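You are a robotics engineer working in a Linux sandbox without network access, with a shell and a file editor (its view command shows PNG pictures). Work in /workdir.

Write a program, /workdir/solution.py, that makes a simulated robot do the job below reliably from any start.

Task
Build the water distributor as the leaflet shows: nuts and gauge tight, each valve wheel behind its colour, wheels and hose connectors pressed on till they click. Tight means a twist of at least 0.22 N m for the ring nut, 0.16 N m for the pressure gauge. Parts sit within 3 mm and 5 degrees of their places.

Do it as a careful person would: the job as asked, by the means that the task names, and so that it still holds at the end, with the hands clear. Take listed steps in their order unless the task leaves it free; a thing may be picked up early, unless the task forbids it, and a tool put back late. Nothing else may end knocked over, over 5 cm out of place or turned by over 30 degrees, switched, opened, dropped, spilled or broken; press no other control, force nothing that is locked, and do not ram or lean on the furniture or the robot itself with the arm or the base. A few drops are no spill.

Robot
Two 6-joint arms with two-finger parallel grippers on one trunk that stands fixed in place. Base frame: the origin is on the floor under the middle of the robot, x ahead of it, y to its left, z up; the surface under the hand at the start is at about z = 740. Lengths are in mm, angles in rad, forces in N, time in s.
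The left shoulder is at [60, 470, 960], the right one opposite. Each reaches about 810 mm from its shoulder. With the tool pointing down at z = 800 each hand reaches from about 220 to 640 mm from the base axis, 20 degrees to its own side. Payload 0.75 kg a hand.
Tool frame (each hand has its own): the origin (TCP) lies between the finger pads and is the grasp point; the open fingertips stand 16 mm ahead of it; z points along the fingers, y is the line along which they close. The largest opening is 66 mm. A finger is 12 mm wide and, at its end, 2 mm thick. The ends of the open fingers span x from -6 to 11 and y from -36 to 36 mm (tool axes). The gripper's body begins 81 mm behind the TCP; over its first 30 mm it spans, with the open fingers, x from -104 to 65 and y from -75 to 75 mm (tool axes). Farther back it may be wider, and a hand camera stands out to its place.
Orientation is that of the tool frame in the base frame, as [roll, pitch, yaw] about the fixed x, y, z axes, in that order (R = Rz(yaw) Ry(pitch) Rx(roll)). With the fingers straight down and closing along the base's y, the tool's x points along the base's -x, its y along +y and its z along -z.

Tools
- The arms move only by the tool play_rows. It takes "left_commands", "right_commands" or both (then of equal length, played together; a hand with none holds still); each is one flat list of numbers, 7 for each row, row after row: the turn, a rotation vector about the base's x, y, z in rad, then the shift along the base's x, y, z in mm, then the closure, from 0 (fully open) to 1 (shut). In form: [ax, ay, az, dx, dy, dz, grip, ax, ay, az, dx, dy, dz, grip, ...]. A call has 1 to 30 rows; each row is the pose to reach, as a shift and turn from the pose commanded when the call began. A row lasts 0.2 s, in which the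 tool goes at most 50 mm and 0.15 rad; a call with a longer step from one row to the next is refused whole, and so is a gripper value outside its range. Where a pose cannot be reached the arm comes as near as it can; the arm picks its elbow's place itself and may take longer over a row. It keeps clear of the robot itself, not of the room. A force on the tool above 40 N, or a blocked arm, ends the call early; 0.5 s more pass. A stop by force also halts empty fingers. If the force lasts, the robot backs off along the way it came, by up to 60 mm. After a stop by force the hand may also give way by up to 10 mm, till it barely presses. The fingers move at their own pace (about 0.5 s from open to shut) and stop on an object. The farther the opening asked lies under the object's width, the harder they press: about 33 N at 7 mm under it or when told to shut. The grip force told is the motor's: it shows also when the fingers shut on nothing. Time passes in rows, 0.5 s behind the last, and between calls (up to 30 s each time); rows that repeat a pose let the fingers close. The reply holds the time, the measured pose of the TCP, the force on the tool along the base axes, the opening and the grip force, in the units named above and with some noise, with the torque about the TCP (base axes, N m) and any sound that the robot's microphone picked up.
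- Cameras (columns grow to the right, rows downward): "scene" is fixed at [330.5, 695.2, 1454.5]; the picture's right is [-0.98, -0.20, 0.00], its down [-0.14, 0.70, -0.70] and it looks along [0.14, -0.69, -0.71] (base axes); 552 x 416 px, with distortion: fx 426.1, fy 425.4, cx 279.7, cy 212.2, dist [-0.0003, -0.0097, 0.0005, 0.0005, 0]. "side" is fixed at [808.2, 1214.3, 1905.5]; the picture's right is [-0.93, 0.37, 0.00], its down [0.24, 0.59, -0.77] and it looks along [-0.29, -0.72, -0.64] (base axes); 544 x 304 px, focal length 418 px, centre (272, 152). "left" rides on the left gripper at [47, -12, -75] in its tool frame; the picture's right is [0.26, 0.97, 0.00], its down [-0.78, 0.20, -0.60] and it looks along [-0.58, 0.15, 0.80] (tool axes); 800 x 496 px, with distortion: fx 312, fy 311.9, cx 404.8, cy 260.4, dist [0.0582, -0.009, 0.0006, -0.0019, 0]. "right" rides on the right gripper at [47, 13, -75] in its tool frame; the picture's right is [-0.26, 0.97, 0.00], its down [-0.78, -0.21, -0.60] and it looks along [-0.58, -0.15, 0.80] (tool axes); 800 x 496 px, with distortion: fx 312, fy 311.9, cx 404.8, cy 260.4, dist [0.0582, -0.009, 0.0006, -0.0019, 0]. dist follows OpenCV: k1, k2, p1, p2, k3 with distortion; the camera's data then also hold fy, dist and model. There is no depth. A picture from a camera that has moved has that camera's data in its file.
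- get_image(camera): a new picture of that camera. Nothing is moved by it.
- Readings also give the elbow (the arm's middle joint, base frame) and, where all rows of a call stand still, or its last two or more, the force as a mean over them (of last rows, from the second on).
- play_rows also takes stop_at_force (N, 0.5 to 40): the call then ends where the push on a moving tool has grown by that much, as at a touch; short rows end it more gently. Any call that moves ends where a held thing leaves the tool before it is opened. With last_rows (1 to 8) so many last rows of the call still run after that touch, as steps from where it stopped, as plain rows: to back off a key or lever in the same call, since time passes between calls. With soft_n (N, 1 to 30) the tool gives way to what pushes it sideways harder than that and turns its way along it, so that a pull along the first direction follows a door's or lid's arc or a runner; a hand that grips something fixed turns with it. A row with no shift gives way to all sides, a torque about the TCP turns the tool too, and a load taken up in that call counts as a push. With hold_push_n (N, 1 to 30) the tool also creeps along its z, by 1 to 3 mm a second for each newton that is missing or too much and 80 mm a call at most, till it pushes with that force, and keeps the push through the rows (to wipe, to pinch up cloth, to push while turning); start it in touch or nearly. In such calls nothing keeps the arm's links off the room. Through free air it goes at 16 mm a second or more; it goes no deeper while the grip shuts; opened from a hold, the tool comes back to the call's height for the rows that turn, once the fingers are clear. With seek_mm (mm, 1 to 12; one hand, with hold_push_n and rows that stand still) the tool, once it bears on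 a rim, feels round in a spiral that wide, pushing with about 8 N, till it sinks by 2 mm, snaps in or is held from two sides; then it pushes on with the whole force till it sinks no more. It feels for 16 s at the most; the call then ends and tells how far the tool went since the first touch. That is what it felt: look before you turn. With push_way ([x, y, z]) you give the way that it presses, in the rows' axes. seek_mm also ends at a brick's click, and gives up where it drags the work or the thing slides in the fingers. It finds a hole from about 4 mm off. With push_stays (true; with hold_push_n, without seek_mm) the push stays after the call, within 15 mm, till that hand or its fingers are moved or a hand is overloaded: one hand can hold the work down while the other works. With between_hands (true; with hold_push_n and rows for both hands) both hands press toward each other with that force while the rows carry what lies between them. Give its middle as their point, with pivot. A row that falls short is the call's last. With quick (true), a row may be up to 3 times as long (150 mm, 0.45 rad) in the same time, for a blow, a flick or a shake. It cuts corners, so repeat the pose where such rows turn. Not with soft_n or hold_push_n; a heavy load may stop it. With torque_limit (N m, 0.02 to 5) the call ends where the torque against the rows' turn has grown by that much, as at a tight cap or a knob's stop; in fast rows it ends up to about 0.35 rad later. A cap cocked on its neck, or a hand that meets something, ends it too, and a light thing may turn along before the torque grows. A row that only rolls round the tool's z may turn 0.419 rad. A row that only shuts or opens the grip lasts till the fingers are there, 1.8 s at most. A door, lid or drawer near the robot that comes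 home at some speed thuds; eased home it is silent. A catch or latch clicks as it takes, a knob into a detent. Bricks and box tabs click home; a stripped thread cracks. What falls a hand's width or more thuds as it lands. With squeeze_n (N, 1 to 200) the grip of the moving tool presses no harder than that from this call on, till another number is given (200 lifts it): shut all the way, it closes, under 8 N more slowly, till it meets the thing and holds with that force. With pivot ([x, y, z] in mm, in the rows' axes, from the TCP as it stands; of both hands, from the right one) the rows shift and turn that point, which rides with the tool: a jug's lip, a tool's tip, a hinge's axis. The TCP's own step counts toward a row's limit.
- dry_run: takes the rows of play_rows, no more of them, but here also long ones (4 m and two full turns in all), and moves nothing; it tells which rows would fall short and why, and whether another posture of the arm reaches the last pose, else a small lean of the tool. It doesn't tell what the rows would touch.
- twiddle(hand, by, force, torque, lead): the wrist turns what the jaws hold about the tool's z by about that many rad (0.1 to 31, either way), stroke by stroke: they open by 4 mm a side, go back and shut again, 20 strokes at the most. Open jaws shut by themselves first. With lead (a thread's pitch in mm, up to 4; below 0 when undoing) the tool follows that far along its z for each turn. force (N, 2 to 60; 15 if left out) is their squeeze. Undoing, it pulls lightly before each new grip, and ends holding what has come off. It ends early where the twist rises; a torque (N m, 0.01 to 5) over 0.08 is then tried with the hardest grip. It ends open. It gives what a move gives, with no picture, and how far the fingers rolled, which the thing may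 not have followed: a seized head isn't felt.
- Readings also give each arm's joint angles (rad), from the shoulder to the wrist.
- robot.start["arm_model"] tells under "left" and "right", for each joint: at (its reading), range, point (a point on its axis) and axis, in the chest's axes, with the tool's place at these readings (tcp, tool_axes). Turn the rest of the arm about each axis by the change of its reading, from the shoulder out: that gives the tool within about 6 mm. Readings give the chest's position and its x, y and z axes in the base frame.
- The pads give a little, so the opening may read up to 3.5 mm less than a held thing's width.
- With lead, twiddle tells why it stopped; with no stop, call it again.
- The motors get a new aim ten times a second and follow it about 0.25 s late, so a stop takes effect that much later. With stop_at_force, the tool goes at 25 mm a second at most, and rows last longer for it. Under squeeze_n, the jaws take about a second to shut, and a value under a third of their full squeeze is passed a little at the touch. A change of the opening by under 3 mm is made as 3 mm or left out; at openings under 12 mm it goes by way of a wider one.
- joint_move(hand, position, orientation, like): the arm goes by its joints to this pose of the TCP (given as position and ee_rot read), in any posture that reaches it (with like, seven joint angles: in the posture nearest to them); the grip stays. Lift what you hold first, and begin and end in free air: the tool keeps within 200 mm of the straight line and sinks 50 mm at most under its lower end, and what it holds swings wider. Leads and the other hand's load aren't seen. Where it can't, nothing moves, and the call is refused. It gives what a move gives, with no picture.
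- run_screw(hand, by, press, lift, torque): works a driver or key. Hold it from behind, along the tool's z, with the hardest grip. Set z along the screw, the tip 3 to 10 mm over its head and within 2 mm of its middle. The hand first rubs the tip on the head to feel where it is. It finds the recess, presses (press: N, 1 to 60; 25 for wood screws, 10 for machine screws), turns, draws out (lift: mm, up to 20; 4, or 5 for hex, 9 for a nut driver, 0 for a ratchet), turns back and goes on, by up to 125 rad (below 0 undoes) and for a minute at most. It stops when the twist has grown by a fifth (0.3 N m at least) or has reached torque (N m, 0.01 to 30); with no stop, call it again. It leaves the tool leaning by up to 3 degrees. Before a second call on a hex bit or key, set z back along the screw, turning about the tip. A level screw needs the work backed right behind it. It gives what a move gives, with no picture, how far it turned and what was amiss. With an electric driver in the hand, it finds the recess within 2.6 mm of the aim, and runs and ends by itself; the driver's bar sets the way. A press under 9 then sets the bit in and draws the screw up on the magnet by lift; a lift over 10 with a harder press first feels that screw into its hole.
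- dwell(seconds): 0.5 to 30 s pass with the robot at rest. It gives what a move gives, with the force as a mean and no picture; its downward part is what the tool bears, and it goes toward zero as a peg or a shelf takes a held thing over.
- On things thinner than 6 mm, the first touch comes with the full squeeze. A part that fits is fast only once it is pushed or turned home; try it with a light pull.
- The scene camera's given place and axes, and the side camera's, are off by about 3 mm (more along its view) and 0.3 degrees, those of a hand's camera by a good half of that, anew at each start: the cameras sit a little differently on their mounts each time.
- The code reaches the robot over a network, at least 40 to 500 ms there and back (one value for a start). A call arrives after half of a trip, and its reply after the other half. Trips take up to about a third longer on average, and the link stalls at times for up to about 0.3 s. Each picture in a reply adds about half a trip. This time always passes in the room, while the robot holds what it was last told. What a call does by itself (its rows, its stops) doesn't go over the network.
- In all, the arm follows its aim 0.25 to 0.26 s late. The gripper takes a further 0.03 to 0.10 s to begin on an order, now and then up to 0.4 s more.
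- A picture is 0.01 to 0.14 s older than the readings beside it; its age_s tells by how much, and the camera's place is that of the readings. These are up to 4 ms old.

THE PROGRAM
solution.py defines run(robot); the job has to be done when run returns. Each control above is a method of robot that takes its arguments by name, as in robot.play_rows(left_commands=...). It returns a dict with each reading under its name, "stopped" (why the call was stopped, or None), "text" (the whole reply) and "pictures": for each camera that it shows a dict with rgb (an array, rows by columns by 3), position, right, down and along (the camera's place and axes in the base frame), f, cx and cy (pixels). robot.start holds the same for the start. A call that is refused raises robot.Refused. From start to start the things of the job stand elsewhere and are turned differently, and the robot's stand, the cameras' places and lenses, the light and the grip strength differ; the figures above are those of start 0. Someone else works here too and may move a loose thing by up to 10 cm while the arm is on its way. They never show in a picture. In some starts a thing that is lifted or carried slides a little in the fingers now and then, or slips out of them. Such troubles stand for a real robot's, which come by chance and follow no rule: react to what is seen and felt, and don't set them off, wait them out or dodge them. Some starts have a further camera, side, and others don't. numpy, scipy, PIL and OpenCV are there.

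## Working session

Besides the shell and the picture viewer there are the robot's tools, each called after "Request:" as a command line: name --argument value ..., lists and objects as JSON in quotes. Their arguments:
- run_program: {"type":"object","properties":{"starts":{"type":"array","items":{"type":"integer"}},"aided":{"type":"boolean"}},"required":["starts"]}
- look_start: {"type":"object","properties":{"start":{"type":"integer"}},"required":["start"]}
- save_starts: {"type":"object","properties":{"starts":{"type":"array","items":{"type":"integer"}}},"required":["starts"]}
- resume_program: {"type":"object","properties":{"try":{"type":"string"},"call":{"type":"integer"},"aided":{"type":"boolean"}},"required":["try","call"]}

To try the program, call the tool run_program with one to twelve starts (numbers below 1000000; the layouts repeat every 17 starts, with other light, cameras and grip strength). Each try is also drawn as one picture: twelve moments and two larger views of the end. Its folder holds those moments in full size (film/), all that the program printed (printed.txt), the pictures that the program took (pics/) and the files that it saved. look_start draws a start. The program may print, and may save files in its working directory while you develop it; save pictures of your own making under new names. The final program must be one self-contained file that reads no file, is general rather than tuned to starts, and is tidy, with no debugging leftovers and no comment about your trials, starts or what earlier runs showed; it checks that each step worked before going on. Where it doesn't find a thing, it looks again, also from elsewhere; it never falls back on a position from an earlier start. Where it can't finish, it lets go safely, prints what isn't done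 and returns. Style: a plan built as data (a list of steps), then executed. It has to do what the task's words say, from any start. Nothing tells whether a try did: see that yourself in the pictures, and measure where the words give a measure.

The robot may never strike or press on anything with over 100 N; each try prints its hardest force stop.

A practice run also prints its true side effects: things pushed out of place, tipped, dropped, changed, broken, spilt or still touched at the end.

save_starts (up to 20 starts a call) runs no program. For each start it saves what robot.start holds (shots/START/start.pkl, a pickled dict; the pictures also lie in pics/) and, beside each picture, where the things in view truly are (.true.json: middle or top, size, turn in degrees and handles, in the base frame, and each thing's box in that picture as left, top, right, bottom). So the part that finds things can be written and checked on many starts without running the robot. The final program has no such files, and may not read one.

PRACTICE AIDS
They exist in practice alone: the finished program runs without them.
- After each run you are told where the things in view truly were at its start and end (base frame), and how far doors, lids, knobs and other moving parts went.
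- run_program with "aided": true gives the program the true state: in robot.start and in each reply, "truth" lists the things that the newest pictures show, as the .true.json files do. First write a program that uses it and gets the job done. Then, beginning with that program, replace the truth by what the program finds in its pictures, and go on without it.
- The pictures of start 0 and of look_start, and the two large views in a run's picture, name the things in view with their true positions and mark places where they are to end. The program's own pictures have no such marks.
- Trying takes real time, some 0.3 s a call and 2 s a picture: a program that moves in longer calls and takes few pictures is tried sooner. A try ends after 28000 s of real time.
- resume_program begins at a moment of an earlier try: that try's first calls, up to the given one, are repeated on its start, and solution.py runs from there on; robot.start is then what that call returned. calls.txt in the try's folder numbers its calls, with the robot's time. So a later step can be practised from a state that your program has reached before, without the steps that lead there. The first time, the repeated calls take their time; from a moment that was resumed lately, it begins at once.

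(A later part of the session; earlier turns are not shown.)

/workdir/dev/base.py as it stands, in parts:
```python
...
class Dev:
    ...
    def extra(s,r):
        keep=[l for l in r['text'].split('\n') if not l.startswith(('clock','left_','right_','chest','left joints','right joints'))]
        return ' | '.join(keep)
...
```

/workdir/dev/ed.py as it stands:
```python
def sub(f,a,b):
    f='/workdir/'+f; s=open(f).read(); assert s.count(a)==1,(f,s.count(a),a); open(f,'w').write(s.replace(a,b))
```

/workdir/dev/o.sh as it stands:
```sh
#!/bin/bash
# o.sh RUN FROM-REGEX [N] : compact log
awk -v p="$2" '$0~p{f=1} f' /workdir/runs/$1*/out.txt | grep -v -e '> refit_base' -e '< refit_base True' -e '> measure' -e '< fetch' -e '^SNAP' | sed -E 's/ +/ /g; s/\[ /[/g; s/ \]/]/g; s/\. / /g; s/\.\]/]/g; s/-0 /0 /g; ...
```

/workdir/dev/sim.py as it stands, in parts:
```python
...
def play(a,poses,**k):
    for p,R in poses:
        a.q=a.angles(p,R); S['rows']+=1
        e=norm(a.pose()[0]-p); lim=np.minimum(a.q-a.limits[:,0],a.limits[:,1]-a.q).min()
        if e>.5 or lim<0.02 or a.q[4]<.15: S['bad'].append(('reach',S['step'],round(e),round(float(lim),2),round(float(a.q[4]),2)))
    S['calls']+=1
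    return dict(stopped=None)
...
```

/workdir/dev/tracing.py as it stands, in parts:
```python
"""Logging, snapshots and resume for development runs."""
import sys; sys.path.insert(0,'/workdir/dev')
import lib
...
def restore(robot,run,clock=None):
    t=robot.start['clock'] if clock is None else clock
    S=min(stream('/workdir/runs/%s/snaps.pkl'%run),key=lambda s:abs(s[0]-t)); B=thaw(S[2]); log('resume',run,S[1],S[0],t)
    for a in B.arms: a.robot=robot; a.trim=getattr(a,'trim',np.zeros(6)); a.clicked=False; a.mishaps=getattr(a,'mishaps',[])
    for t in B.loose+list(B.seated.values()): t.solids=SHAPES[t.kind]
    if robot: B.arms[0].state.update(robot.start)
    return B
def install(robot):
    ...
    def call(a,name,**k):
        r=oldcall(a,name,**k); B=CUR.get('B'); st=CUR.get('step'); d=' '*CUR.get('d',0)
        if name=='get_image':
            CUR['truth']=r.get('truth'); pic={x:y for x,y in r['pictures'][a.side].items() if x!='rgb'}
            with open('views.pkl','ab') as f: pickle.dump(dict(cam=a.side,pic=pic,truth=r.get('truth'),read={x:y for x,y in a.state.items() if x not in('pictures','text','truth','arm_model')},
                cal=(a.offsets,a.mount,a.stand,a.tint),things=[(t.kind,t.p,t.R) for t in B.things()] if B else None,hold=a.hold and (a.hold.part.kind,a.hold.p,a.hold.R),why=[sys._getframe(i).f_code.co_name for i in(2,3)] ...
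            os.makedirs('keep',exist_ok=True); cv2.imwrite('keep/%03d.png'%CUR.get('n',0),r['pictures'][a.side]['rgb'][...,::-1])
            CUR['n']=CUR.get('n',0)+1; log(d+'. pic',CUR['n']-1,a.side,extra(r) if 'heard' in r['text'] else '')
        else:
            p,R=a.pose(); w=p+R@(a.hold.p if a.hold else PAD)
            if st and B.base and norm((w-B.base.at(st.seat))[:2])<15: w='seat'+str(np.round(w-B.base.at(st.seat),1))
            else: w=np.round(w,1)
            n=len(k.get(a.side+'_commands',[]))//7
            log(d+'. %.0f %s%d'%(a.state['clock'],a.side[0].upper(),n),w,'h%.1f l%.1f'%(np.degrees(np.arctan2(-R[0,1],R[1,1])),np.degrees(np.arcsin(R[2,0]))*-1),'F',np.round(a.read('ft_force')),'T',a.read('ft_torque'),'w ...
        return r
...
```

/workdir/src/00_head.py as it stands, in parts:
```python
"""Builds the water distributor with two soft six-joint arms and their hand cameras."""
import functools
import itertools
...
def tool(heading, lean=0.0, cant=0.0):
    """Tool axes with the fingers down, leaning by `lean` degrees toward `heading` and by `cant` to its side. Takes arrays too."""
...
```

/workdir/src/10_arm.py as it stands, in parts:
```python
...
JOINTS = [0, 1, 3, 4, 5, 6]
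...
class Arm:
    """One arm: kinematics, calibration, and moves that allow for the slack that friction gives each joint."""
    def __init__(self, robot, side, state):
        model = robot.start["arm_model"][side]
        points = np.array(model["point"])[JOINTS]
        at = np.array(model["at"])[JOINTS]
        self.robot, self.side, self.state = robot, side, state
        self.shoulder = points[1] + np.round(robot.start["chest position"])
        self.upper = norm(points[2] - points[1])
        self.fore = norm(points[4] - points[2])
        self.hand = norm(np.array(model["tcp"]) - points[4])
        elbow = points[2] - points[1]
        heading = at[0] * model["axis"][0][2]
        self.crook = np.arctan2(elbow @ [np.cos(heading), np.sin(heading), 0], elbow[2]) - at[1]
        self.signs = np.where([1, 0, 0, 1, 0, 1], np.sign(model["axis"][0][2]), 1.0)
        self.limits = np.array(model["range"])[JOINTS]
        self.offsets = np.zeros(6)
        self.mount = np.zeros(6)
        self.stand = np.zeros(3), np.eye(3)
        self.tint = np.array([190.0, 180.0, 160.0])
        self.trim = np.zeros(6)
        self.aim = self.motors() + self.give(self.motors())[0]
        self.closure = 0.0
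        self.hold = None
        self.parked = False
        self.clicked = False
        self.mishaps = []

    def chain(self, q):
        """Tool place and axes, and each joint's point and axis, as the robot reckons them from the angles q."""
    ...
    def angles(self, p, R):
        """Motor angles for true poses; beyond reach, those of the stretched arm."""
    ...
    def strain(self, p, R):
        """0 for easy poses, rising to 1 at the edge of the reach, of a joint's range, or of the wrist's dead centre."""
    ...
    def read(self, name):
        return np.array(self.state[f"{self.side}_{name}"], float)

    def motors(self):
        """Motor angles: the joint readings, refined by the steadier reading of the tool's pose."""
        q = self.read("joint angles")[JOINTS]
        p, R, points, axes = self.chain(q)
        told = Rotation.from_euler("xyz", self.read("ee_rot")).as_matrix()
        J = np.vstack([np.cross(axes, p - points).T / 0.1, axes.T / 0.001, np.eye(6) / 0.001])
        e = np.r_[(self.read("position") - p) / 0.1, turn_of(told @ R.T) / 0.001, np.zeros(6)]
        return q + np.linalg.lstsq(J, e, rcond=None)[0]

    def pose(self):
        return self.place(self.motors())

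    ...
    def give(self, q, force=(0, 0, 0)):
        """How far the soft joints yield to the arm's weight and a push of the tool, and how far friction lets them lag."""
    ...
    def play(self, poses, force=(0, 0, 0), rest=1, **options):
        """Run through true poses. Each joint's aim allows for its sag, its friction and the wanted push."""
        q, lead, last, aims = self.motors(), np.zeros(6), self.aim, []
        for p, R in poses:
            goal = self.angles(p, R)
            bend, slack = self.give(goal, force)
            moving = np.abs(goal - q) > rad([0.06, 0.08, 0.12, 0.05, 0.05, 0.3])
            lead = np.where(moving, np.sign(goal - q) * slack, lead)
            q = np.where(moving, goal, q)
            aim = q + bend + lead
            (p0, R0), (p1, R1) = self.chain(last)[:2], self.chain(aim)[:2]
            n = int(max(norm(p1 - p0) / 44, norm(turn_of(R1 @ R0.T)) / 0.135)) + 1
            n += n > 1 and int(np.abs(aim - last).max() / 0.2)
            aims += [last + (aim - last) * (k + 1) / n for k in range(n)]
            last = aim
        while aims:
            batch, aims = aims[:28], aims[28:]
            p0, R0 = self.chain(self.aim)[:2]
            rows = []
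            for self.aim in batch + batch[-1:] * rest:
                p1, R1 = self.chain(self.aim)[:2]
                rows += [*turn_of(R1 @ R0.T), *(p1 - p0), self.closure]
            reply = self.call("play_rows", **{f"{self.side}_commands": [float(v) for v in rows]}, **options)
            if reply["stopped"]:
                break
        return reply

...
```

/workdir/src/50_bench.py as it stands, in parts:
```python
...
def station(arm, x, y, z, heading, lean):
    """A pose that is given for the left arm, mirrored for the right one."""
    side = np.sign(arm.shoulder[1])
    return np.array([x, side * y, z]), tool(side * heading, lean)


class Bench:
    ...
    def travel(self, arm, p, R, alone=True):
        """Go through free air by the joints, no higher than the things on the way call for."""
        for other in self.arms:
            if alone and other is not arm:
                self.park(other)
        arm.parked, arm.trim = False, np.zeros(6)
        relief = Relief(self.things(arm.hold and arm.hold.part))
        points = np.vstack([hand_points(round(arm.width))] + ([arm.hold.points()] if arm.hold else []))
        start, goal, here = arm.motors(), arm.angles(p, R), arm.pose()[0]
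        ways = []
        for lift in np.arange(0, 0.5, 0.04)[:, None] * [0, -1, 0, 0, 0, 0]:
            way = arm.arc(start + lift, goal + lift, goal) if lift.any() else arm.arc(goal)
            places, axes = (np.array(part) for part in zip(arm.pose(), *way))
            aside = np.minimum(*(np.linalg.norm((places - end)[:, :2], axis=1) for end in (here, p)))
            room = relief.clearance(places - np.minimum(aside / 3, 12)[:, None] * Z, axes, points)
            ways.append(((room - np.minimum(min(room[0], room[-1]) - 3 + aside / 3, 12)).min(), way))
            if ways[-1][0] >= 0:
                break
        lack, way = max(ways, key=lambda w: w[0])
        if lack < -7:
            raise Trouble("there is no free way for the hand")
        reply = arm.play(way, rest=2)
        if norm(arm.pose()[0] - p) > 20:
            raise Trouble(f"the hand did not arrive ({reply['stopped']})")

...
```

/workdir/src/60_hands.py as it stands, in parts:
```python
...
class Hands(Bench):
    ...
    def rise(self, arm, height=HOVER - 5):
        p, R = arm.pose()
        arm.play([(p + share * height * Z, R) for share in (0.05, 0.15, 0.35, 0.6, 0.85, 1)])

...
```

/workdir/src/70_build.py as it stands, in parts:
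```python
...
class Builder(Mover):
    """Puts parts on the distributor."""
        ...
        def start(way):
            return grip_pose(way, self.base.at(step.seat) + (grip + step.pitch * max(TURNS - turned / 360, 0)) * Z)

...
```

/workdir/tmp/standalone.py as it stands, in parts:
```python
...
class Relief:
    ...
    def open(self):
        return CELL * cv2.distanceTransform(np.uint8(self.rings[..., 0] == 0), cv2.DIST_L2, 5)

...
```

```bash
cd /workdir && dev/o.sh 045_start12 'put_on hose connector 4' 130
```

```text
> put_on hose connector 4
 > fetch (connector[571.6 -381.4 757.6] t93) [233]
 > pick connector[571.6 -381.4 757.6] t93 <R [590 -387 757] h322 l-28 s65 sw0 r-1 c5.0/5.0>
  1854 R19 [592.1 -388.4 806.1] h-38.0 l-27.7 F [-6 1 2] T0.01 w65.8 
  pic 118 right 
 summit pick [0.5 2.3 -0.3] m0.37 bg0.05
  1855 R3 [593.4 -388.2 805] h-38.2 l-27.4 F [6 1 1] T-0.04 w54.8 
  1858 R10 [593.4 -385.2 755.5] h-37.2 l-27.7 F [-13 1 2] T-0.05 w54.8 
  1859 R2 [593.2 -388.5 756.1] h-37.5 l-27.5 F [14 1 -4] T-0.04 w54.8 
  1860 R3 [592.7 -388.7 760.1] h-37.2 l-27.7 F [-7 1 -1] T0 w30.5 
  1863 R7 [579.1 -376.9 809] h-36.6 l-27.5 F [-11 0 1] T0.04 w0.0 stopped in row 7 (right hand): the held thing left the tool; the commanded pose is now the measured one
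 > carry R [6020]
  1870 R30 [348.4 -220.2 812.1] h134.6 l59.9 F [4 1 -3] T-0.11 w0.0 
  1871 R5 [335.9 -221 800.3] h136.3 l61.3 F [2 0 2] T0.06 w0.0 
  pic 119 right 
 ! measure the connector slipped out
 ! carry the connector slipped out
 ! fetch the connector slipped out
! put_on the connector slipped out
> recover
  1872 R2 [338.8 -221 832.8] h137.7 l63.0 F [-2 1 -1] T-0.02 w0.0 
  1874 R3 [339.8 -220.5 833.7] h137.7 l63.0 F [-1 0 -2] T0.04 w14.0 
  1876 R7 [341.3 -220.4 891.2] h139.2 l64.9 F [0 1 -4] T-0.01 w14.0 
 > survey
  1877 L3 [266.8 420.3 948.4] h0.0 l0.0 F [-1 0 0] T-0.01 w65.8 
  1883 R29 [272.4 -420.2 963.8] h0.7 l1.5 F [4 2 1] T0.08 w14.0 
  1886 L12 [232.1 214.3 918.4] h-9.9 l14.9 F [-2 4 -1] T0.01 w65.8 
  pic 120 left 
  1890 L13 [485.4 152.6 939] h-29.7 l34.9 F [-5 3 -1] T0.06 w65.8 
  pic 121 left 
  1892 L9 [464.5 111.5 949.9] h-49.9 l34.8 F [-5 5 -2] T0.08 w65.8 
  pic 122 left 
  1896 L17 [475 368.2 901.4] h-100.0 l-20.3 F [-3 1 0] T0.08 w65.8 
  pic 123 left 
  1898 L8 [454.6 388.4 939.8] h-110.0 l-10.4 F [6 -2 0] T0.05 w65.8 
  pic 124 left 
  1902 L14 [470.4 287.4 950.1] h-59.9 l-10.1 F [-6 4 -1] T-0.06 w65.8 
  pic 125 left 
  1905 L14 [480.1 -30.6 929.3] h-90.1 l29.7 F [-11 10 -2] T0.08 w65.8 
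  pic 126 left 
  1909 L17 [351.1 181.3 952.1] h-80.1 l-34.9 F [6 -7 0] T-0.09 w65.8 
  pic 127 left 
  1912 L12 [336.1 170.4 953.4] h-120.1 l-40.3 F [4 -6 -1] T0.09 w65.8 
  pic 128 left 
  1915 L9 [283.9 251.4 992.3] h-100.1 l-35.3 F [2 -6 -0] T-0.11 w65.8 
  pic 129 left 
  1920 L23 [426.4 212.4 952.1] h10.1 l-25.0 F [-5 3 -0] T-0.05 w65.8 
  pic 130 left 
  1925 L19 [482.7 325.9 882.4] h89.6 l-40.1 F [6 0 -2] T-0.12 w65.8 
  pic 131 left 
  1926 R3 [272.4 -420 963.8] h0.4 l1.5 F [3 0 0] T0.01 w65.5 
  1931 L21 [267.5 418.6 948.4] h0.1 l-0.2 F [4 0 1] T0.11 w65.8 
  1936 R21 [487.5 -327.1 898.5] h-89.9 l-38.6 F [-6 0 0] T0.04 w65.5 
  pic 132 right 
  1940 R18 [430 -214.3 966.9] h-9.6 l-23.9 F [-8 -4 -2] T-0.12 w65.5 
  pic 133 right 
  1945 R24 [287.6 -251 1007.8] h100.0 l-33.5 F [3 5 1] T-0.09 w65.5 
  pic 134 right 
  1948 R9 [341.2 -170.8 969.1] h119.9 l-38.3 F [-3 -6 -1] T-0.11 w65.5 
  pic 135 right 
  1951 R12 [356.1 -182.1 967.2] h79.9 l-33.6 F [-5 -7 -1] T0.06 w65.5 
  pic 136 right 
  1954 R10 [475.2 -291 966.4] h60.3 l-8.5 F [4 3 -1] T-0.02 w65.5 
  pic 137 right 
  1957 R14 [457.8 -388.6 954.5] h110.3 l-8.6 F [7 2 0] T-0.11 w65.5 
  pic 138 right 
  1960 R8 [477.6 -370.5 916] h100.3 l-18.4 F [-6 -3 0] T0.11 w65.5 
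  pic 139 right 
  1964 R18 [469.1 -111 966.7] h50.9 l36.6 F [8 5 -1] T0.08 w65.5 
  pic 140 right 
  1966 R9 [488.6 -152 954.9] h31.0 l36.4 F [6 5 0] T0.02 w65.5 
  pic 141 right 
  1970 R13 [236.8 -215.2 934.2] h11.0 l16.5 F [3 4 -0] T0.04 w65.5 
  pic 142 right 
 < survey (View View View View)
 > take_stock (View View View View)
 stock 1 distributor[478.7 -82.3 740] t0 leaflet[689.1 -107.6 741.8] t60 rack[372.7 26.3 740] t0 insert[513.8 -14.8 779] t0 insert[512.9 -80.8 779] t0 insert[512.1 -146.8
> put_on hose connector 4
 > fetch (connector[580.3 -305.4 757.2] t94) [232]
 > pick connector[580.3 -305.4 757.2] t94 <R [589 -322 756] h298 l-32 s62 sw0 r-1 c1.1/1.1>
  1980 R21 [596.3 -323.9 823.3] h-61.6 l-29.7 F [-3 0 2] T0.02 w65.5 
  pic 143 right 
 summit pick [0 0.3 -0.7] m0.45 bg0.07
  1982 R3 [596.4 -324.1 823.1] h-61.7 l-29.6 F [-1 0 2] T0.02 w44.5 
  1984 R10 [595.8 -324.3 770] h-61.6 l-29.8 F [-8 0 3] T0 w44.5 
 ! pick the hand met something on its way down
 ! fetch the hand met something on its way down
! put_on the hand met something on its way down
> recover
  1985 R2 [597.7 -326.5 775.8] h-61.4 l-28.9 F [2 0 -4] T0.01 w44.5 
  1987 R3 [597.7 -326.5 775.8] h-61.4 l-28.9 F [4 0 -3] T0.07 w58.5 
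  1989 R7 [603.5 -328.7 833.5] h-61.3 l-27.4 F [1 -1 -3] T0.01 w58.5 
 > survey
  1990 L3 [267.5 418.7 948.3] h0.1 l-0.2 F [4 -1 0] T0.07 w65.8 
  1994 R17 [271.9 -419.6 964] h0.8 l1.5 F [4 1 0] T-0.07 w58.5 
  1996 L9 [242.2 294.4 918.3] h-9.8 l14.9 F [0 0 2] T-0.05 w65.8 
  pic 144 left 
  2000 L13 [497.1 233.3 940.6] h-29.6 l34.9 F [-5 3 0] T0.05 w65.8 
  pic 145 left 
  2002 L9 [475.2 191.4 949.2] h-49.8 l35.0 F [-5 2 -1] T0.05 w65.8 
  pic 146 left 
  2006 L17 [485.6 449.9 900.6] h-99.7 l-20.1 F [-5 0 -0] T0.07 w65.8 
  pic 147 left 
  2008 L8 [464 468.7 939.7] h-110.0 l-10.3 F [6 -1 -0] T0.02 w65.8 
  pic 148 left 
  2012 L14 [480.1 367.5 950.5] h-60.0 l-10.0 F [-6 2 -1] T-0.06 w65.8 
  pic 149 left 
  2016 L15 [492.1 52.2 930.8] h-90.0 l29.8 F [-9 6 -1] T0 w65.8 
  pic 150 left 
  2020 L17 [397.4 97.4 971] h-139.9 l-25.2 F [6 -8 0] T0.06 w65.8 
  pic 151 left 
  2023 L15 [361.2 261.2 952.7] h-80.0 l-35.0 F [5 -6 -1] T-0.1 w65.8 
  pic 152 left 
  2026 L12 [347.3 251 952.5] h-120.2 l-40.2 F [3 -6 -1] T0.08 w65.8 
  pic 153 left 
  2029 L9 [295.6 331.5 991.9] h-99.8 l-35.2 F [3 -4 0] T-0.12 w65.8 
  pic 154 left 
  2034 L22 [444.8 13.9 969.7] h-9.8 l29.8 F [-5 9 -2] T-0.04 w65.8 
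  pic 155 left 
  2038 L15 [430 92.2 910.2] h40.3 l-15.1 F [0 0 2] T-0.08 w65.8 
  pic 156 left 
  2040 L11 [435.5 293.8 951.8] h10.2 l-24.9 F [10 -4 0] T0.08 w65.8 
  pic 157 left 
  2045 L19 [492.9 406.1 883.7] h90.2 l-40.4 F [8 2 -2] T-0.07 w65.8 
  pic 158 left 
  2046 R3 [271.9 -419.9 963.7] h0.8 l1.8 F [4 1 1] T-0.05 w65.5 
  2051 L21 [268.8 418 949.3] h-0.1 l-0.1 F [4 0 -0] T0.02 w65.8 
  2056 R21 [496.9 -408.3 897.1] h-90.0 l-38.6 F [-3 0 1] T0.11 w65.5 
  pic 159 right 
  2060 R18 [440.4 -294.5 966.4] h-9.6 l-23.5 F [-8 -2 -2] T-0.11 w65.5 
```

```bash
cd /workdir && cat dev/lib.py | head -60; grep -h 'commanded pose is now' runs/04[345]*/out.txt | cut -c1-220 | head -20; grep -rn "joint_move" --include=*.py . | grep -v "^./runs" | head; grep -l joint_move runs/*/calls.txt | head
```

```text
import glob,sys,pickle,time,os
for _f in sorted(glob.glob('/workdir/src/*.py')):
    exec(compile(open(_f).read(),_f,'exec'))
np.set_printoptions(precision=2,suppress=True,linewidth=200)
def extra(r):
    return ' | '.join(l for l in r['text'].split('\n') if not l.startswith(('clock','left_','right_','chest','left joints','right joints')))
class Rig:
    def __init__(s,robot,cal=None,resume=None):
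        sys.stdout=open('out.txt','w',buffering=1)
        if 'arm_model' not in robot.start:
            st=pickle.load(open(os.path.dirname(cal)+'/start.pkl','rb')); robot.start['arm_model']=st['arm_model']; print('no arm model',list(robot.start))
        s.robot=robot; s.state=dict(robot.start); s.arms=[Arm(robot,h,s.state) for h in('left','right')]; s.log=[]; s.truth=robot.start.get('truth')
        pickle.dump(robot.start,open('start.pkl','wb'))
        if cal:
            C=pickle.load(open(cal,'rb')); pickle.dump(C,open('cal.pkl','wb'))
            for a,(o,m) in zip(s.arms,C): a.offsets,a.mount=o,m
        for a in s.arms: a.closure=1.0 if a.read('gripper_force')>3 else max(0,1-a.width/66)
        s.T=load_things(os.path.dirname(cal)) if cal else []; s.snaps={}
        if resume:
            s.snaps=pickle.load(open('/workdir/runs/%s/snaps.pkl'%resume,'rb')); t=s.state['clock']
            k=min(s.snaps,key=lambda k:abs(k-t)); print('resume at',t,k); aa,s.T=pickle.loads(s.snaps[k]); s.snaps={j:v for j,v in s.snaps.items() if j<=k}
            for a,d in zip(s.arms,aa): a.aim,a.closure,a.held=d
        old=Arm.call
        def call(a,name,**kw):
            r=old(a,name,**kw); s.snap(); return r
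        Arm.call=call
    def snap(s):
        s.snaps[s.state['clock']]=pickle.dumps(([(a.aim,a.closure,a.held) for a in s.arms],s.T)); pickle.dump(s.snaps,open('snaps.pkl','wb'))
    def pic(s,a,tag=''):
        c=a if isinstance(a,str) else a.side
        r=s.robot.get_image(camera=c); s.truth=r.get('truth',s.truth)
        s.log.append(dict(cam=c,tag=tag,pic=r['pictures'][c],truth=s.truth,read={k:v for k,v in s.state.items() if k not in('pictures','text','truth')}))
        return None if isinstance(a,str) else View(a,r['pictures'][c])
    def save(s): pickle.dump(s.log,open('log.pkl','wb'))
    def show(s,a,tag=''):
        print(tag,a.side,a.pose()[0],'F',a.read('ft_force'),'T',a.read('ft_torque'),'w',a.width,a.read('gripper_force'),extra(s.state))
    def tru(s,name,near=None):
        T=[t for t in s.truth if name in t['name']]
        if near is not None: T.sort(key=lambda t:norm(np.array(t['centre'][:2])-near[:2]))
        return T[0]
def load_things(run):
    return [Thing(k,p,R,distributor_shape([RED,BLUE,YELLOW,WHITE]) if k=='distributor' else None) for k,p,R in pickle.load(open(run+'/things.pkl','rb'))]
def rows(*steps): return [float(v) for s in steps for v in s]
def xpick(G,A,th,h,Tl,w,T,dbg=True):
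    oth=[t for t in T if t is not th]
    def goal(): return np.array([th.p[0],th.p[1],741.3+h])-unit(Tl[:,0]*[1,1,0])*2.6/max(abs(Tl[2,2]),.5)
    A.fingers(w+26); A.move(goal()+[0,0,70],Tl); A.move(goal()+[0,0,45],Tl); v=G.pic(A,'above'); p0=th.p.copy(); th.p[2]=741.3
    s=fit(th,[v],oth,[6,6,.01,.01,.01,.01]); p=goal(); print('look',th.kind,th.p-p0,'%.2f'%s,end=' ')
    A.move(p,Tl,step=15); print('down',A.pose()[0]-p,end=' '); A.settle(p,Tl,within=1); print('settled',A.pose()[0]-p)
    A.fingers(0); p1,R1=A.pose(); loc=R1.T@(th.p-p1); Rl=R1.T@th.R; mid=loc+Rl@th.solids[0].middle; loc[1]-=mid[1]
    A.move(np.r_[p[:2],860],Tl); A.held=(th,loc,Rl); print('  w',A.width,'grasp',loc); xheld(G,A,T)
def xheld(G,A,T):
    th,loc,Rl=A.held; v=G.pic(A,'held'); th.p=v.p+v.tool@loc; th.R=v.tool@Rl
    s=fit(th,[v],[t for t in T if t is not th],[2,1,.5,1,4,.01],v.tool,(3,2))
    A.held=(th,v.tool.T@(th.p-v.p),v.tool.T@th.R); print('  held',A.held[1],'axis',np.degrees(A.held[2][:2,2]),'%.2f'%s)
def xpose(A,p,Tl):
    """tool pose that puts held part upright with its origin at p"""
    th,loc,Rl=A.held; R=align(Tl@Rl[:,2],Z)@Tl; return p-R@loc,R
def xwhere(A):
    p,R=A.pose(); return p+R@A.held[1]
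   . 1863 R7 [ 579.1 -376.9  809. ] h-36.6 l-27.5 F [-11.   0.   1.] T [-0.04 -0.12  0.04] w0.0 stopped in row 7 (right hand): the held thing left the tool; the commanded pose is now the measured one
runs/012_start5/calls.txt
```

```bash
cd /workdir && cat > solution.py <<'E'
import sys; sys.path.insert(0,'/workdir/dev')
from tracing import *
import tracing
def run(robot):
    install(robot); B=Builder(robot); L=tracing.log
    for a in B.arms:
        P,R=station(a,400,300,900,-30,10)
        def probe(tag):
            out=[]
            for _ in range(4):
                a.play([(P+z*Z,R) for z in (40,40,30,20,10,4,0)],rest=2); out.append(a.pose()[0]-P)
            L('PROBE',tag,np.mean(out,0),np.std(out,0))
        def sync(q):
            p,Rr=a.chain(q)[:2]; like=a.read('joint angles'); like[JOINTS]=q
            t=a.state['clock']
            r=a.call('joint_move',hand=a.side,position=[float(v) for v in p],orientation=[float(v) for v in Rotation.from_matrix(Rr).as_euler('xyz')],like=[float(v) for v in like]); a.aim=q.copy()
            L('SYNC',r['clock']-t,r['stopped'],repr(extra(r)))
        a.play(a.arc(a.angles(P+40*Z,R)))
        probe('first'); sync(a.aim); probe('after sync')
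        q=a.aim.copy(); a.call('play_rows',**{a.side+'_commands':[0.03,0,0,5,5,15,0]*3}); sync(q); probe('after corrupt+sync')
        q=a.aim.copy(); a.call('play_rows',**{a.side+'_commands':[0.0,0.04,0,-5,5,-15,0]*3}); sync(q+[0,-.1,0,0,0,0]); probe('after corrupt+sync far')
        r=robot.dry_run(**{a.side+'_commands':[0,0,0,600,0,0,0]}); L('DRY',r['text'][:600])
E
```

```text
(no output)
```

Request:
run_program --starts '[12]' --aided true

```text
start 12: the program ran to its end; ended at 96 s after 46 calls; force stops 0; side effects: none; picture: runs/046_start12/film.png
truly, at the start (base frame, mm): water distributor middle [479.0, -78.0, 767.0], turned -91.0 degrees; valve insert middle [305.0, 139.0, 761.0], turned 57.0 degrees; valve insert middle [631.0, -110.0, 761.0], turned -131.0 degrees; valve insert middle [643.0, 38.0, 761.0], turned 16.0 degrees; valve insert middle [313.0, -92.0, 761.0], turned 131.0 degrees; ring nut middle [376.0, -104.0, 747.0], turned -101.0 degrees; ring nut middle [351.0, -188.0, 747.0], turned -85.0 degrees; ring nut middle [341.0, -259.0, 747.0], turned -82.0 degrees; ring nut middle [465.0, -408.0, 747.0], turned -96.0 degrees; pressure gauge middle [394.0, 213.0, 755.0], turned -129.0 degrees; red valve wheel middle [641.0, 141.0, 749.0], turned -89.0 degrees; blue valve wheel middle [465.0, 141.0, 749.0], turned -129.0 degrees; yellow valve wheel middle [585.0, 163.0, 749.0], turned -107.0 degrees; white valve wheel middle [550.0, 239.0, 749.0], turned 56.0 degrees; hose connector middle [573.0, -296.0, 762.0], turned -95.0 degrees; hose connector middle [430.0, -300.0, 762.0], turned -95.0 degrees
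truly, at the end (base frame, mm): water distributor middle [479.0, -78.0, 767.0], turned -91.0 degrees; valve insert middle [305.0, 139.0, 761.0], turned 57.0 degrees; valve insert middle [631.0, -110.0, 761.0], turned -131.0 degrees; valve insert middle [643.0, 38.0, 761.0], turned 16.0 degrees; valve insert middle [313.0, -92.0, 761.0], turned 131.0 degrees; ring nut middle [376.0, -104.0, 747.0], turned -101.0 degrees; ring nut middle [351.0, -188.0, 747.0], turned -85.0 degrees; ring nut middle [341.0, -259.0, 747.0], turned -82.0 degrees; ring nut middle [465.0, -408.0, 747.0], turned -96.0 degrees; pressure gauge middle [394.0, 213.0, 755.0], turned -129.0 degrees; red valve wheel middle [641.0, 141.0, 749.0], turned -89.0 degrees; blue valve wheel middle [465.0, 141.0, 749.0], turned -129.0 degrees; yellow valve wheel middle [585.0, 163.0, 749.0], turned -107.0 degrees; white valve wheel middle [550.0, 239.0, 749.0], turned 56.0 degrees; hose connector middle [573.0, -296.0, 762.0], turned -95.0 degrees; hose connector middle [430.0, -300.0, 762.0], turned -95.0 degrees
```

```bash
cd /workdir && grep -A3 -e DRY runs/046*/out.txt | cut -c1-400| head -8; grep -B2 -e SYNC -e PROBE runs/046*/out.txt | cut -c1-250
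```

```text
DRY left hand would fall short: row 1 (row 1: the arm is stretched; short by 338.0 mm and 0.0 rad; no clear posture reaches the last pose from here)
. 51 R10 [ 399.6 -301.1  932.1] h29.8 l9.9 F [3. 2. 1.] T [-0.04  0.05 -0.05] w66.0 
. 53 R9 [ 399.3 -301.7  889.5] h29.9 l9.8 F [1. 0. 3.] T [-0.09  0.07 -0.06] w66.0 
. 56 R10 [ 399.9 -301.9  889.2] h29.6 l10.0 F [1. 0. 3.] T [-0.03  0.09  0.03] w66.0 
--
DRY right hand would fall short: row 1 (row 1: joint 2 at its end (1 is at the shoulder); short by 339.0 mm and 0.0 rad; no clear posture reaches the last pose from here)
. 11 L10 [399.7 300.3 888.2] h-29.9 l9.9 F [ 0. -1.  2.] T [0.06 0.02 0.02] w66.0 
. 13 L10 [399.7 300.8 889.1] h-29.6 l9.9 F [-0.  0.  2.] T [ 0.03  0.09 -0.01] w66.0 
PROBE first [ 0.31  0.07 -2.15] [0.24 0.2  0.37]
. 14 L0 [398.  301.2 888.7] h-30.2 l9.5 F [ 1. -1.  1.] T [ 0.02 -0.07  0.04] w66.0 
SYNC 0.8000000000000007 None ''
--
. 22 L10 [399.2 300.5 892.4] h-30.2 l10.2 F [0. 0. 2.] T [-0.04  0.04  0.02] w66.0 
. 24 L10 [398.9 300.9 893.1] h-29.6 l10.3 F [ 1. -0.  2.] T [ 0.05  0.09 -0.03] w66.0 
PROBE after sync [-0.18  0.29  2.19] [0.14 0.24 0.28]
. 25 L3 [398.7 308.  898.9] h-30.1 l8.0 F [-3.  0. -2.] T [-0.07 -0.04 -0.02] w66.0 
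. 26 L0 [399.7 302.8 891.6] h-29.2 l9.9 F [ 1. -0.  1.] T [0.05 0.03 0.04] w66.0 
SYNC 0.8999999999999986 None ''
--
. 34 L10 [397.9 301.4 892.4] h-30.0 l10.1 F [0. 0. 3.] T [0.   0.07 0.  ] w66.0 
. 36 L10 [398.8 300.7 892.5] h-30.1 l10.3 F [ 0. -1.  2.] T [0.1  0.04 0.03] w66.0 
PROBE after corrupt+sync [-0.7   0.12  1.81] [0.66 0.81 0.14]
. 38 L3 [392.1 304.5 878.2] h-30.1 l8.3 F [ 0. -0.  2.] T [0.06 0.08 0.06] w66.0 
. 38 L0 [399.1 302.2 917.6] h-30.2 l13.8 F [ 1. -0. -4.] T [-0.04 -0.07 -0.1 ] w66.0 
SYNC 0.8999999999999986 None ''
--
. 46 L10 [398.8 300.3 891.7] h-29.8 l10.2 F [1. 0. 3.] T [0.08 0.07 0.02] w66.0 
. 48 L10 [398.8 300.8 892.8] h-29.9 l10.0 F [ 0. -1.  2.] T [ 0.05  0.1  -0.03] w66.0 
PROBE after corrupt+sync far [-0.3   0.09  1.33] [0.27 0.4  0.51]
--
. 59 R10 [ 399.9 -301.2  889.1] h29.9 l9.8 F [1. 0. 2.] T [-0.02  0.09  0.04] w66.0 
. 61 R10 [ 398.5 -299.2  889.2] h30.0 l9.9 F [0. 1. 3.] T [-0.07  0.05  0.  ] w66.0 
PROBE first [ 0.26 -0.46 -1.42] [0.55 1.03 0.14]
. 62 R0 [ 397.3 -299.9  889.1] h30.0 l9.6 F [2. 0. 0.] T [ 0.01 -0.07  0.01] w66.0 
SYNC 0.7999999999999972 None ''
--
. 70 R10 [ 398.6 -300.   891.9] h30.2 l10.0 F [ 1. -0.  2.] T [0.   0.05 0.04] w66.0 
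. 72 R10 [ 399.8 -301.6  892.1] h30.1 l10.2 F [0. 1. 2.] T [-0.02  0.08  0.07] w66.0 
PROBE after sync [-0.09 -0.35  1.27] [0.51 0.69 0.22]
. 73 R3 [ 398.4 -298.5  896.5] h29.5 l9.6 F [-2. -0. -2.] T [-0.03 -0.04 -0.05] w66.0 
. 74 R0 [ 400. -303.  892.] h29.7 l10.1 F [ 1. -0.  2.] T [-0.01  0.07  0.1 ] w66.0 
SYNC 0.7999999999999972 None ''
--
. 82 R10 [ 397.7 -299.5  891.5] h30.1 l10.3 F [ 2. -1.  2.] T [-0.02  0.08  0.06] w66.0 
. 84 R10 [ 399.2 -301.3  891.5] h29.5 l10.0 F [1. 0. 2.] T [-0.06  0.05 -0.07] w66.0 
PROBE after corrupt+sync [-0.29 -0.05  1.16] [0.78 1.03 0.36]
. 86 R3 [ 395.2 -298.9  877.1] h29.1 l8.3 F [-0. -0.  4.] T [-0.03  0.05 -0.03] w66.0 
. 86 R0 [ 401.7 -298.4  921.1] h29.7 l14.7 F [ 4.  2. -2.] T [ 0.07 -0.04 -0.03] w66.0 
SYNC 0.7999999999999972 None ''
--
. 94 R10 [ 399.7 -300.7  892.1] h29.9 l10.2 F [1. 1. 2.] T [-0.04  0.07 -0.06] w66.0 
. 96 R10 [ 399.5 -301.4  891.1] h30.0 l10.3 F [1. 0. 3.] T [-0.03  0.06 -0.01] w66.0 
PROBE after corrupt+sync far [ 0.12 -0.55  1.23] [0.33 0.42 0.54]
```

```bash
cd /workdir && ls runs/042_start0; cat runs/042_start0/solution.py 2>/dev/null; cat dev/mo4.py dev/mo5.py; sed -n 1,30p dev/mo3.py
```

```text
calls.txt
film.png
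log.pkl
printed.txt
solution.py
start.pkl
import sys; sys.path.insert(0,'/workdir/dev')
from tracing import *
def run(robot):
    B=Builder(robot); L=[]; tag=['']; rng=np.random.default_rng(int(abs(robot.start['left_position'][0])*10))
    old=Arm.call
    def call(a,name,**k):
        r=old(a,name,**k); L.append(dict(side=a.side,tag=tag[0],rows=k.get(a.side+'_commands'),aim=a.aim.copy(),q=a.motors(),F=a.read('ft_force'),T=a.read('ft_torque'),goal=tag[1:] and a.angles(*tag[1]),text=extra(r))); return r
    Arm.call=call
    pickle.dump(robot.start,open('start.pkl','wb'))
    for a in B.arms:
        side=np.sign(a.shoulder[1]); n=0
        while n<30:
            pt=np.array([rng.uniform(280,560),side*rng.uniform(-100,400),850]); h=rng.uniform(0,360); l=rng.uniform(-40,52)
            p,R=grip_pose(pt,h,l); p2,R2=grip_pose(pt,h-80,l)
            s=max(a.strain(p,R),a.strain(p+50*Z,R),*[a.strain(*grip_pose(pt,h-x,l)) for x in range(10,81,10)])
            if s>.9 or (s<.2 and rng.random()<.7): continue
            n+=1
            try:
                tag[:]='travel',(p+50*Z,R); B.travel(a,p+50*Z,R)
                tag[0]='fingers'; a.fingers(49 if a.width>55 else 66)
                tag[:]='down',(p,R); height=a.pose()[0][2]-p[2]; a.follow([(p+k*height*Z,R) for k in (1,.9,.7,.45,.25,.12,.05,.02,0)])
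                for i in range(3): tag[0]='settle%d'%i; a.follow([(p,R)])
                tag[:]='turn',(p2,R2); a.play([grip_pose(pt,h-x,l) for x in np.r_[2,np.arange(6.5,78,6.5),80]])
                tag[:]='unload',a.pose(); a.play([a.pose()])
                tag[0]='open'; a.fingers(35); a.hang()
                tag[:]='back',(p,R); a.follow([grip_pose(pt,h-x,l) for x in [*np.arange(77,4,-7),3,1,0]])
                tag[0]='settle'; a.follow([(p,R)])
                tag[:]='rise',(p+45*Z,R); B.rise(a)
            except Trouble as e: L.append(dict(tag='trouble',side=a.side))
    pickle.dump(L,open('log.pkl','wb'))
from mo import *
from scipy.optimize import least_squares
E=[]
for s in (4,0,8,1):
    arms,L=load('042_start%d'%s)
    for e in L:
        if e['tag']=='trouble': continue
        a=e['arm']; p,R,pts,ax=a.chain(e['q']); out=unit((p-a.shoulder)*[1,1,0]); F=np.array([out,np.cross(Z,out),Z])
        e['J']=F@np.cross(ax,p+10*R[:,2]-pts).T; c=np.array([a.angles(*x) for x in e['cmds']][-12:]); e['cs']=np.r_[np.repeat(c[:1],12-len(c),0),c]
        e['bs']=np.array([a.give(x)[0] for x in e['cs']]); e['r']=np.hypot(*(pts[3]-a.shoulder)[:2]); e['k']=(4,0,8,1).index(s)*2+(e['side']=='right'); E.append(e)
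cs=np.array([e['cs'] for e in E]); bs=np.array([e['bs'] for e in E]); q0=np.array([e['q0'] for e in E]); q=np.array([e['q'] for e in E]); J=np.array([e['J'] for e in E]); r=np.array([e['r'] for e in E]); K=np.array([e['k'] for e in E])
tags=np.array([e['tag'] for e in E]); sp=np.array([e['spare'] for e in E])
def pred(x):
    b0,b1,s0,s1=x[:24].reshape(4,6); qq=q0.copy()
    for i in range(12):
        sl=rad(s0)+s1*np.abs(bs[:,i]); a=cs[:,i]-rad(b0)-b1*bs[:,i]; qq=np.clip(qq,a-sl,a+sl)
    return qq
m=(sp>50)&np.isin(tags,['down','rise','back','turn','travel'])
x0=np.r_[np.zeros(6),np.ones(6),.3,.3,.4,.1,.1,.3,0,.2,0,0,0,0]
x=least_squares(lambda x:np.r_[np.degrees(pred(x)-q)[m].ravel(),(x-x0)*.3],x0,loss='soft_l1',f_scale=.3).x; print(x.reshape(4,6).round(2))
res=pred(x)-q; C=np.einsum('nij,nj->ni',J,res)
for t in 'travel fingers down settle0 settle1 turn unload open back settle rise'.split():
    print('%-8s'%t,np.degrees(res[(tags==t)&(sp>50)]).std(0),*[np.sqrt((C[(tags==t)&(sp>lo)&(sp<=hi)]**2).mean(0)).round(1) for lo,hi in((0,35),(35,70),(70,999))])
for k in range(8): print(k,np.degrees(res[m&(K==k)]).mean(0))
print('bend range',np.degrees(np.percentile(bs[:,-1],[5,50,95],axis=0)))
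# dependence on last step direction
i=np.flatnonzero(m); step=np.array([np.r_[E[k]['cmds'][-1][0]-E[k]['cmds'][-3][0]] for k in i if len(E[k]['cmds'])>2])
for a_,b_ in(('down','settle0'),('settle0','settle1'),('turn','unload'),('unload','open'),('back','settle'),('settle','rise'),('down','turn'),('down','back')):
    ia=np.flatnonzero((tags==a_)&(sp>50)); d=list(tags[ia[0]:]).index(b_); ia=ia[tags[np.minimum(ia+d,len(tags)-1)]==b_]
    print(a_,b_,[float(round(np.corrcoef(res[ia,j],res[ia+d,j])[0,1],2)) for j in range(6)])
exec(open('mo4.py').read().split('def pred')[0])
def feats(a,q):
    p,R,pts,ax=a.chain(q); g=lambda v:np.cross(ax,v)@Z/1000
    return np.array([g(pts[2]-pts)*[1,1,0,0,0,0],g(pts[3]-pts)*[1,1,1,0,0,0],g(p-pts),g(100*R[:,0])])
Fe=np.array([[feats(e['arm'],x) for x in e['cs']] for e in E])
m=(sp>50)&np.isin(tags,['down','rise','back','turn','travel'])
def pred(x):
    w=x[:4]; b0,s0,s1=x[4:22].reshape(3,6); qq=q0.copy()
    for i in range(12):
        b=np.einsum('k,nkj->nj',w,Fe[:,i])/STIFFNESS; sl=rad(s0)+s1*np.abs(b); a=cs[:,i]-rad(b0)-b; qq=np.clip(qq,a-sl,a+sl)
    return qq
x0=np.r_[5,4,3.5,0,np.zeros(6),.3,.3,.4,.1,.1,.3,0,.2,0,0,0,0]
for wb in (.3,300):
    x=least_squares(lambda x:np.r_[np.degrees(pred(x)-q)[m].ravel(),.3*np.einsum('nij,nj->ni',J,pred(x)-q)[m].ravel(),(x-x0)*np.r_[[.05]*4,[wb]*6,[.3]*12]],x0,loss='soft_l1',f_scale=.3).x; print(x[:4],x[4:].reshape(3,6).round(2))
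    res=pred(x)-q; C=np.einsum('nij,nj->ni',J,res)
    for t in 'travel down back'.split():
        print('%-8s'%t,np.degrees(res[(tags==t)&(sp>50)]).std(0),*[np.sqrt((C[(tags==t)&(sp>lo)&(sp<=hi)]**2).mean(0)).round(2) for lo,hi in((0,35),(35,70),(70,999))])
from mo import *
R_=[]
for s in (4,0,8,1):
    arms,L=load('042_start%d'%s)
    for i,e in enumerate(L):
        if e['tag']=='trouble': continue
        a=e['arm']; p,R,pts,ax=a.chain(e['q']); tau=np.cross(ax,p-pts)@e['F']/1000+ax@e['T']
        e['tau']=tau; e['D']=e['c']-e['q']; e['bend'],e['slack']=a.give(e['q']); e['s']=s; R_.append(e)
# how well does the torque reading tell aim - q ?
E=[e for e in R_ if e['spare']>50 and e['tag']!='travel']
D=np.degrees([e['D'] for e in E]); B=np.degrees([e['bend'] for e in E]); T=np.array([e['tau'] for e in E])
res=np.zeros_like(D)
for j in range(6):
    A=np.c_[np.ones(len(E)),B[:,j],T[:,j]]; x=np.linalg.lstsq(A,D[:,j],rcond=None)[0]; res[:,j]=D[:,j]-A@x
    print(j,'const %.2f bend %.2f K %.0f'%(x[0],x[1],-57.3/x[2]),'sd D %.2f res %.2f'%(np.std(D[:,j]-B[:,j]),res[:,j].std()),'tau pct',np.percentile(T[:,j],[2,25,50,75,98]),'autocorr',[round(np.corrcoef(res[:-k,j],res[k:,j])[0,1],2) for k in(1,2,3,5,10,20)])
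print(np.corrcoef(res.T))
C=[]
for e,r in zip(E,res):
    a=e['arm']; p,R,pts,ax=a.chain(e['q']); C.append(np.r_[np.cross(ax,p-pts).T@rad(r),ax.T@r])
C=np.array(C); print('cart sd',C.std(0))
tags=np.array([e['tag'] for e in E])
for t in 'fingers down settle0 settle1 settle2 turn unload open back settle rise'.split():
    i=np.flatnonzero(tags==t); i=i[i>0]; print(t,res[i].std(0),'corr prev',[round(np.corrcoef(res[i,j],res[i-1,j])[0,1],2) for j in range(6)])
```

```bash
cd /workdir && cat dev/mo.py && python3 - <<'E'
import sys; sys.path.insert(0,'dev')
from ed import sub
sub('src/10_arm.py','''        self.aim = self.motors() + self.give(self.motors())[0]
        self.closure''','''        self.aim, self.anchored = self.motors(), False
        self.closure''')
sub('src/10_arm.py','''            self.aim = self.motors()
        return reply
''','''            self.aim, self.anchored = self.motors(), False
        return reply

    def anchor(self):
        """Rows count from the commanded pose, which no reading tells: set it outright, in free air, to one that keeps the arm here."""
        aim, like = self.motors() + self.give(self.motors())[0], self.read("joint angles")
        like[JOINTS] = aim
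        p, R = self.chain(aim)[:2]
        with contextlib.suppress(self.robot.Refused):
            if not self.call("joint_move", hand=self.side, position=p.tolist(), like=like.tolist(),
                             orientation=Rotation.from_matrix(R).as_euler("xyz").tolist())["stopped"]:
                self.aim, self.anchored = aim, True
''')
sub('src/00_head.py','import functools','import contextlib\nimport functools')
sub('src/50_bench.py','''        arm.parked, arm.trim = False, np.zeros(6)
''','''        arm.parked, arm.trim = False, np.zeros(6)
        if not arm.anchored:
            arm.anchor()
''')
sub('dev/tracing.py',"a.clicked=False;","a.clicked=False; a.anchored=getattr(a,'anchored',False);")
E
cat > solution.py <<'E'
import sys; sys.path.insert(0,'/workdir/dev')
from tracing import *
def gp(pt,h,l): R=tool(h,l); return pt-R@PAD,R
def run(robot):
    B=Builder(robot); L=[]; tag=['']; rng=np.random.default_rng(int(abs(robot.start['left_position'][0])*10))
    old=Arm.call
    def call(a,name,**k):
        r=old(a,name,**k); L.append(dict(side=a.side,name=name,k=k,tag=tag[0],rows=k.get(a.side+'_commands'),aim=a.aim.copy(),q=a.motors(),F=a.read('ft_force'),T=a.read('ft_torque'),goal=tag[1:] and a.angles(*tag[1]),text=extra(r))); return r
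    Arm.call=call
    pickle.dump(robot.start,open('start.pkl','wb'))
    for a in B.arms:
        side=np.sign(a.shoulder[1]); n=0
        while n<30:
            pt=np.array([rng.uniform(280,560),side*rng.uniform(-100,400),850]); h=rng.uniform(0,360); l=rng.uniform(-40,52)
            p,R=gp(pt,h,l); p2,R2=gp(pt,h-80,l)
            s=max(a.strain(p,R),a.strain(p+50*Z,R),*[a.strain(*gp(pt,h-x,l)) for x in range(10,81,10)])
            if s>.9 or (s<.2 and rng.random()<.7): continue
            n+=1
            try:
                tag[:]='travel',(p+50*Z,R); B.travel(a,p+50*Z,R)
                tag[:]='down',(p,R); height=a.pose()[0][2]-p[2]; a.play([(p+k*height*Z,R) for k in (1,.9,.7,.45,.25,.12,.05,.02,0)])
                tag[0]='dab'; a.play([(p+z*Z,R) for z in (13,13,10,6,2,0)])
                tag[:]='turn',(p2,R2); a.play([gp(pt,h-x,l) for x in np.r_[2,np.arange(6.5,78,6.5),80]])
                tag[:]='back',(p,R); a.play([gp(pt,h-x,l) for x in [*np.arange(77,4,-7),3,1,0]])
                tag[:]='rise',(p+45*Z,R); B.rise(a)
            except Trouble as e: L.append(dict(tag='trouble',side=a.side))
    pickle.dump(L,open('log.pkl','wb'))
E
```

```text
import sys; sys.path.insert(0,'/workdir/dev')
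from fake import *
def load(run):
    st=pickle.load(open(f'/workdir/runs/{run}/start.pkl','rb')); arms={s:Arm(FakeRobot(st),s,dict(st)) for s in('left','right')}
    L=pickle.load(open(f'/workdir/runs/{run}/log.pkl','rb')); cmd={s:a.chain(a.aim)[:2] for s,a in arms.items()}; last={s:a.motors() for s,a in arms.items()}
    for e in L:
        if e['tag']=='trouble': continue
        a=arms[e['side']]; e['arm']=a; p0,R0=cmd[e['side']]; rows=np.array(e['rows']).reshape(-1,7)
        e['cmds']=[(p0+r[3:6],turn(r[:3])@R0) for r in rows]; cmd[e['side']]=e['cmds'][-1]; e['c']=a.angles(*e['cmds'][-1])
        e['q0']=last[e['side']]; last[e['side']]=e['q']
        if 'commanded pose is now' in e['text']: cmd[e['side']]=a.chain(e['q'])[:2]
        p,R=a.place(e['q']); pg,Rg=a.place(e['goal']); m=p+10*R[:,2]-pg-10*Rg[:,2]; out=unit((pg-a.shoulder)*[1,1,0])
        e['miss']=np.array([m@out,m@np.cross(Z,out),m[2]]); e['spare']=a.upper+a.fore-norm(a.wrist(pg,Rg))
    return arms,L
if __name__=='__main__':
    for s in (4,0,8,1):
        arms,L=load('042_start%d'%s); print('start',s,'texts',[(i,e['text'][:70]) for i,e in enumerate(L) if e.get('text')][:5])
        for t in 'travel fingers down settle0 settle1 settle2 unload open back settle'.split():
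            o=[]
            for lo,hi in((0,35),(35,70),(70,999)):
                M=np.array([e['miss'] for e in L if e['tag']==t and lo<=e['spare']<hi and norm(e['miss'])<40]).reshape(-1,3)
                o.append('n%2d rms%s mx%.0f'%(len(M),np.round(np.sqrt((M**2).mean(0)),1),np.abs(M).max(initial=0)))
            print('  %-8s'%t,*o)
```

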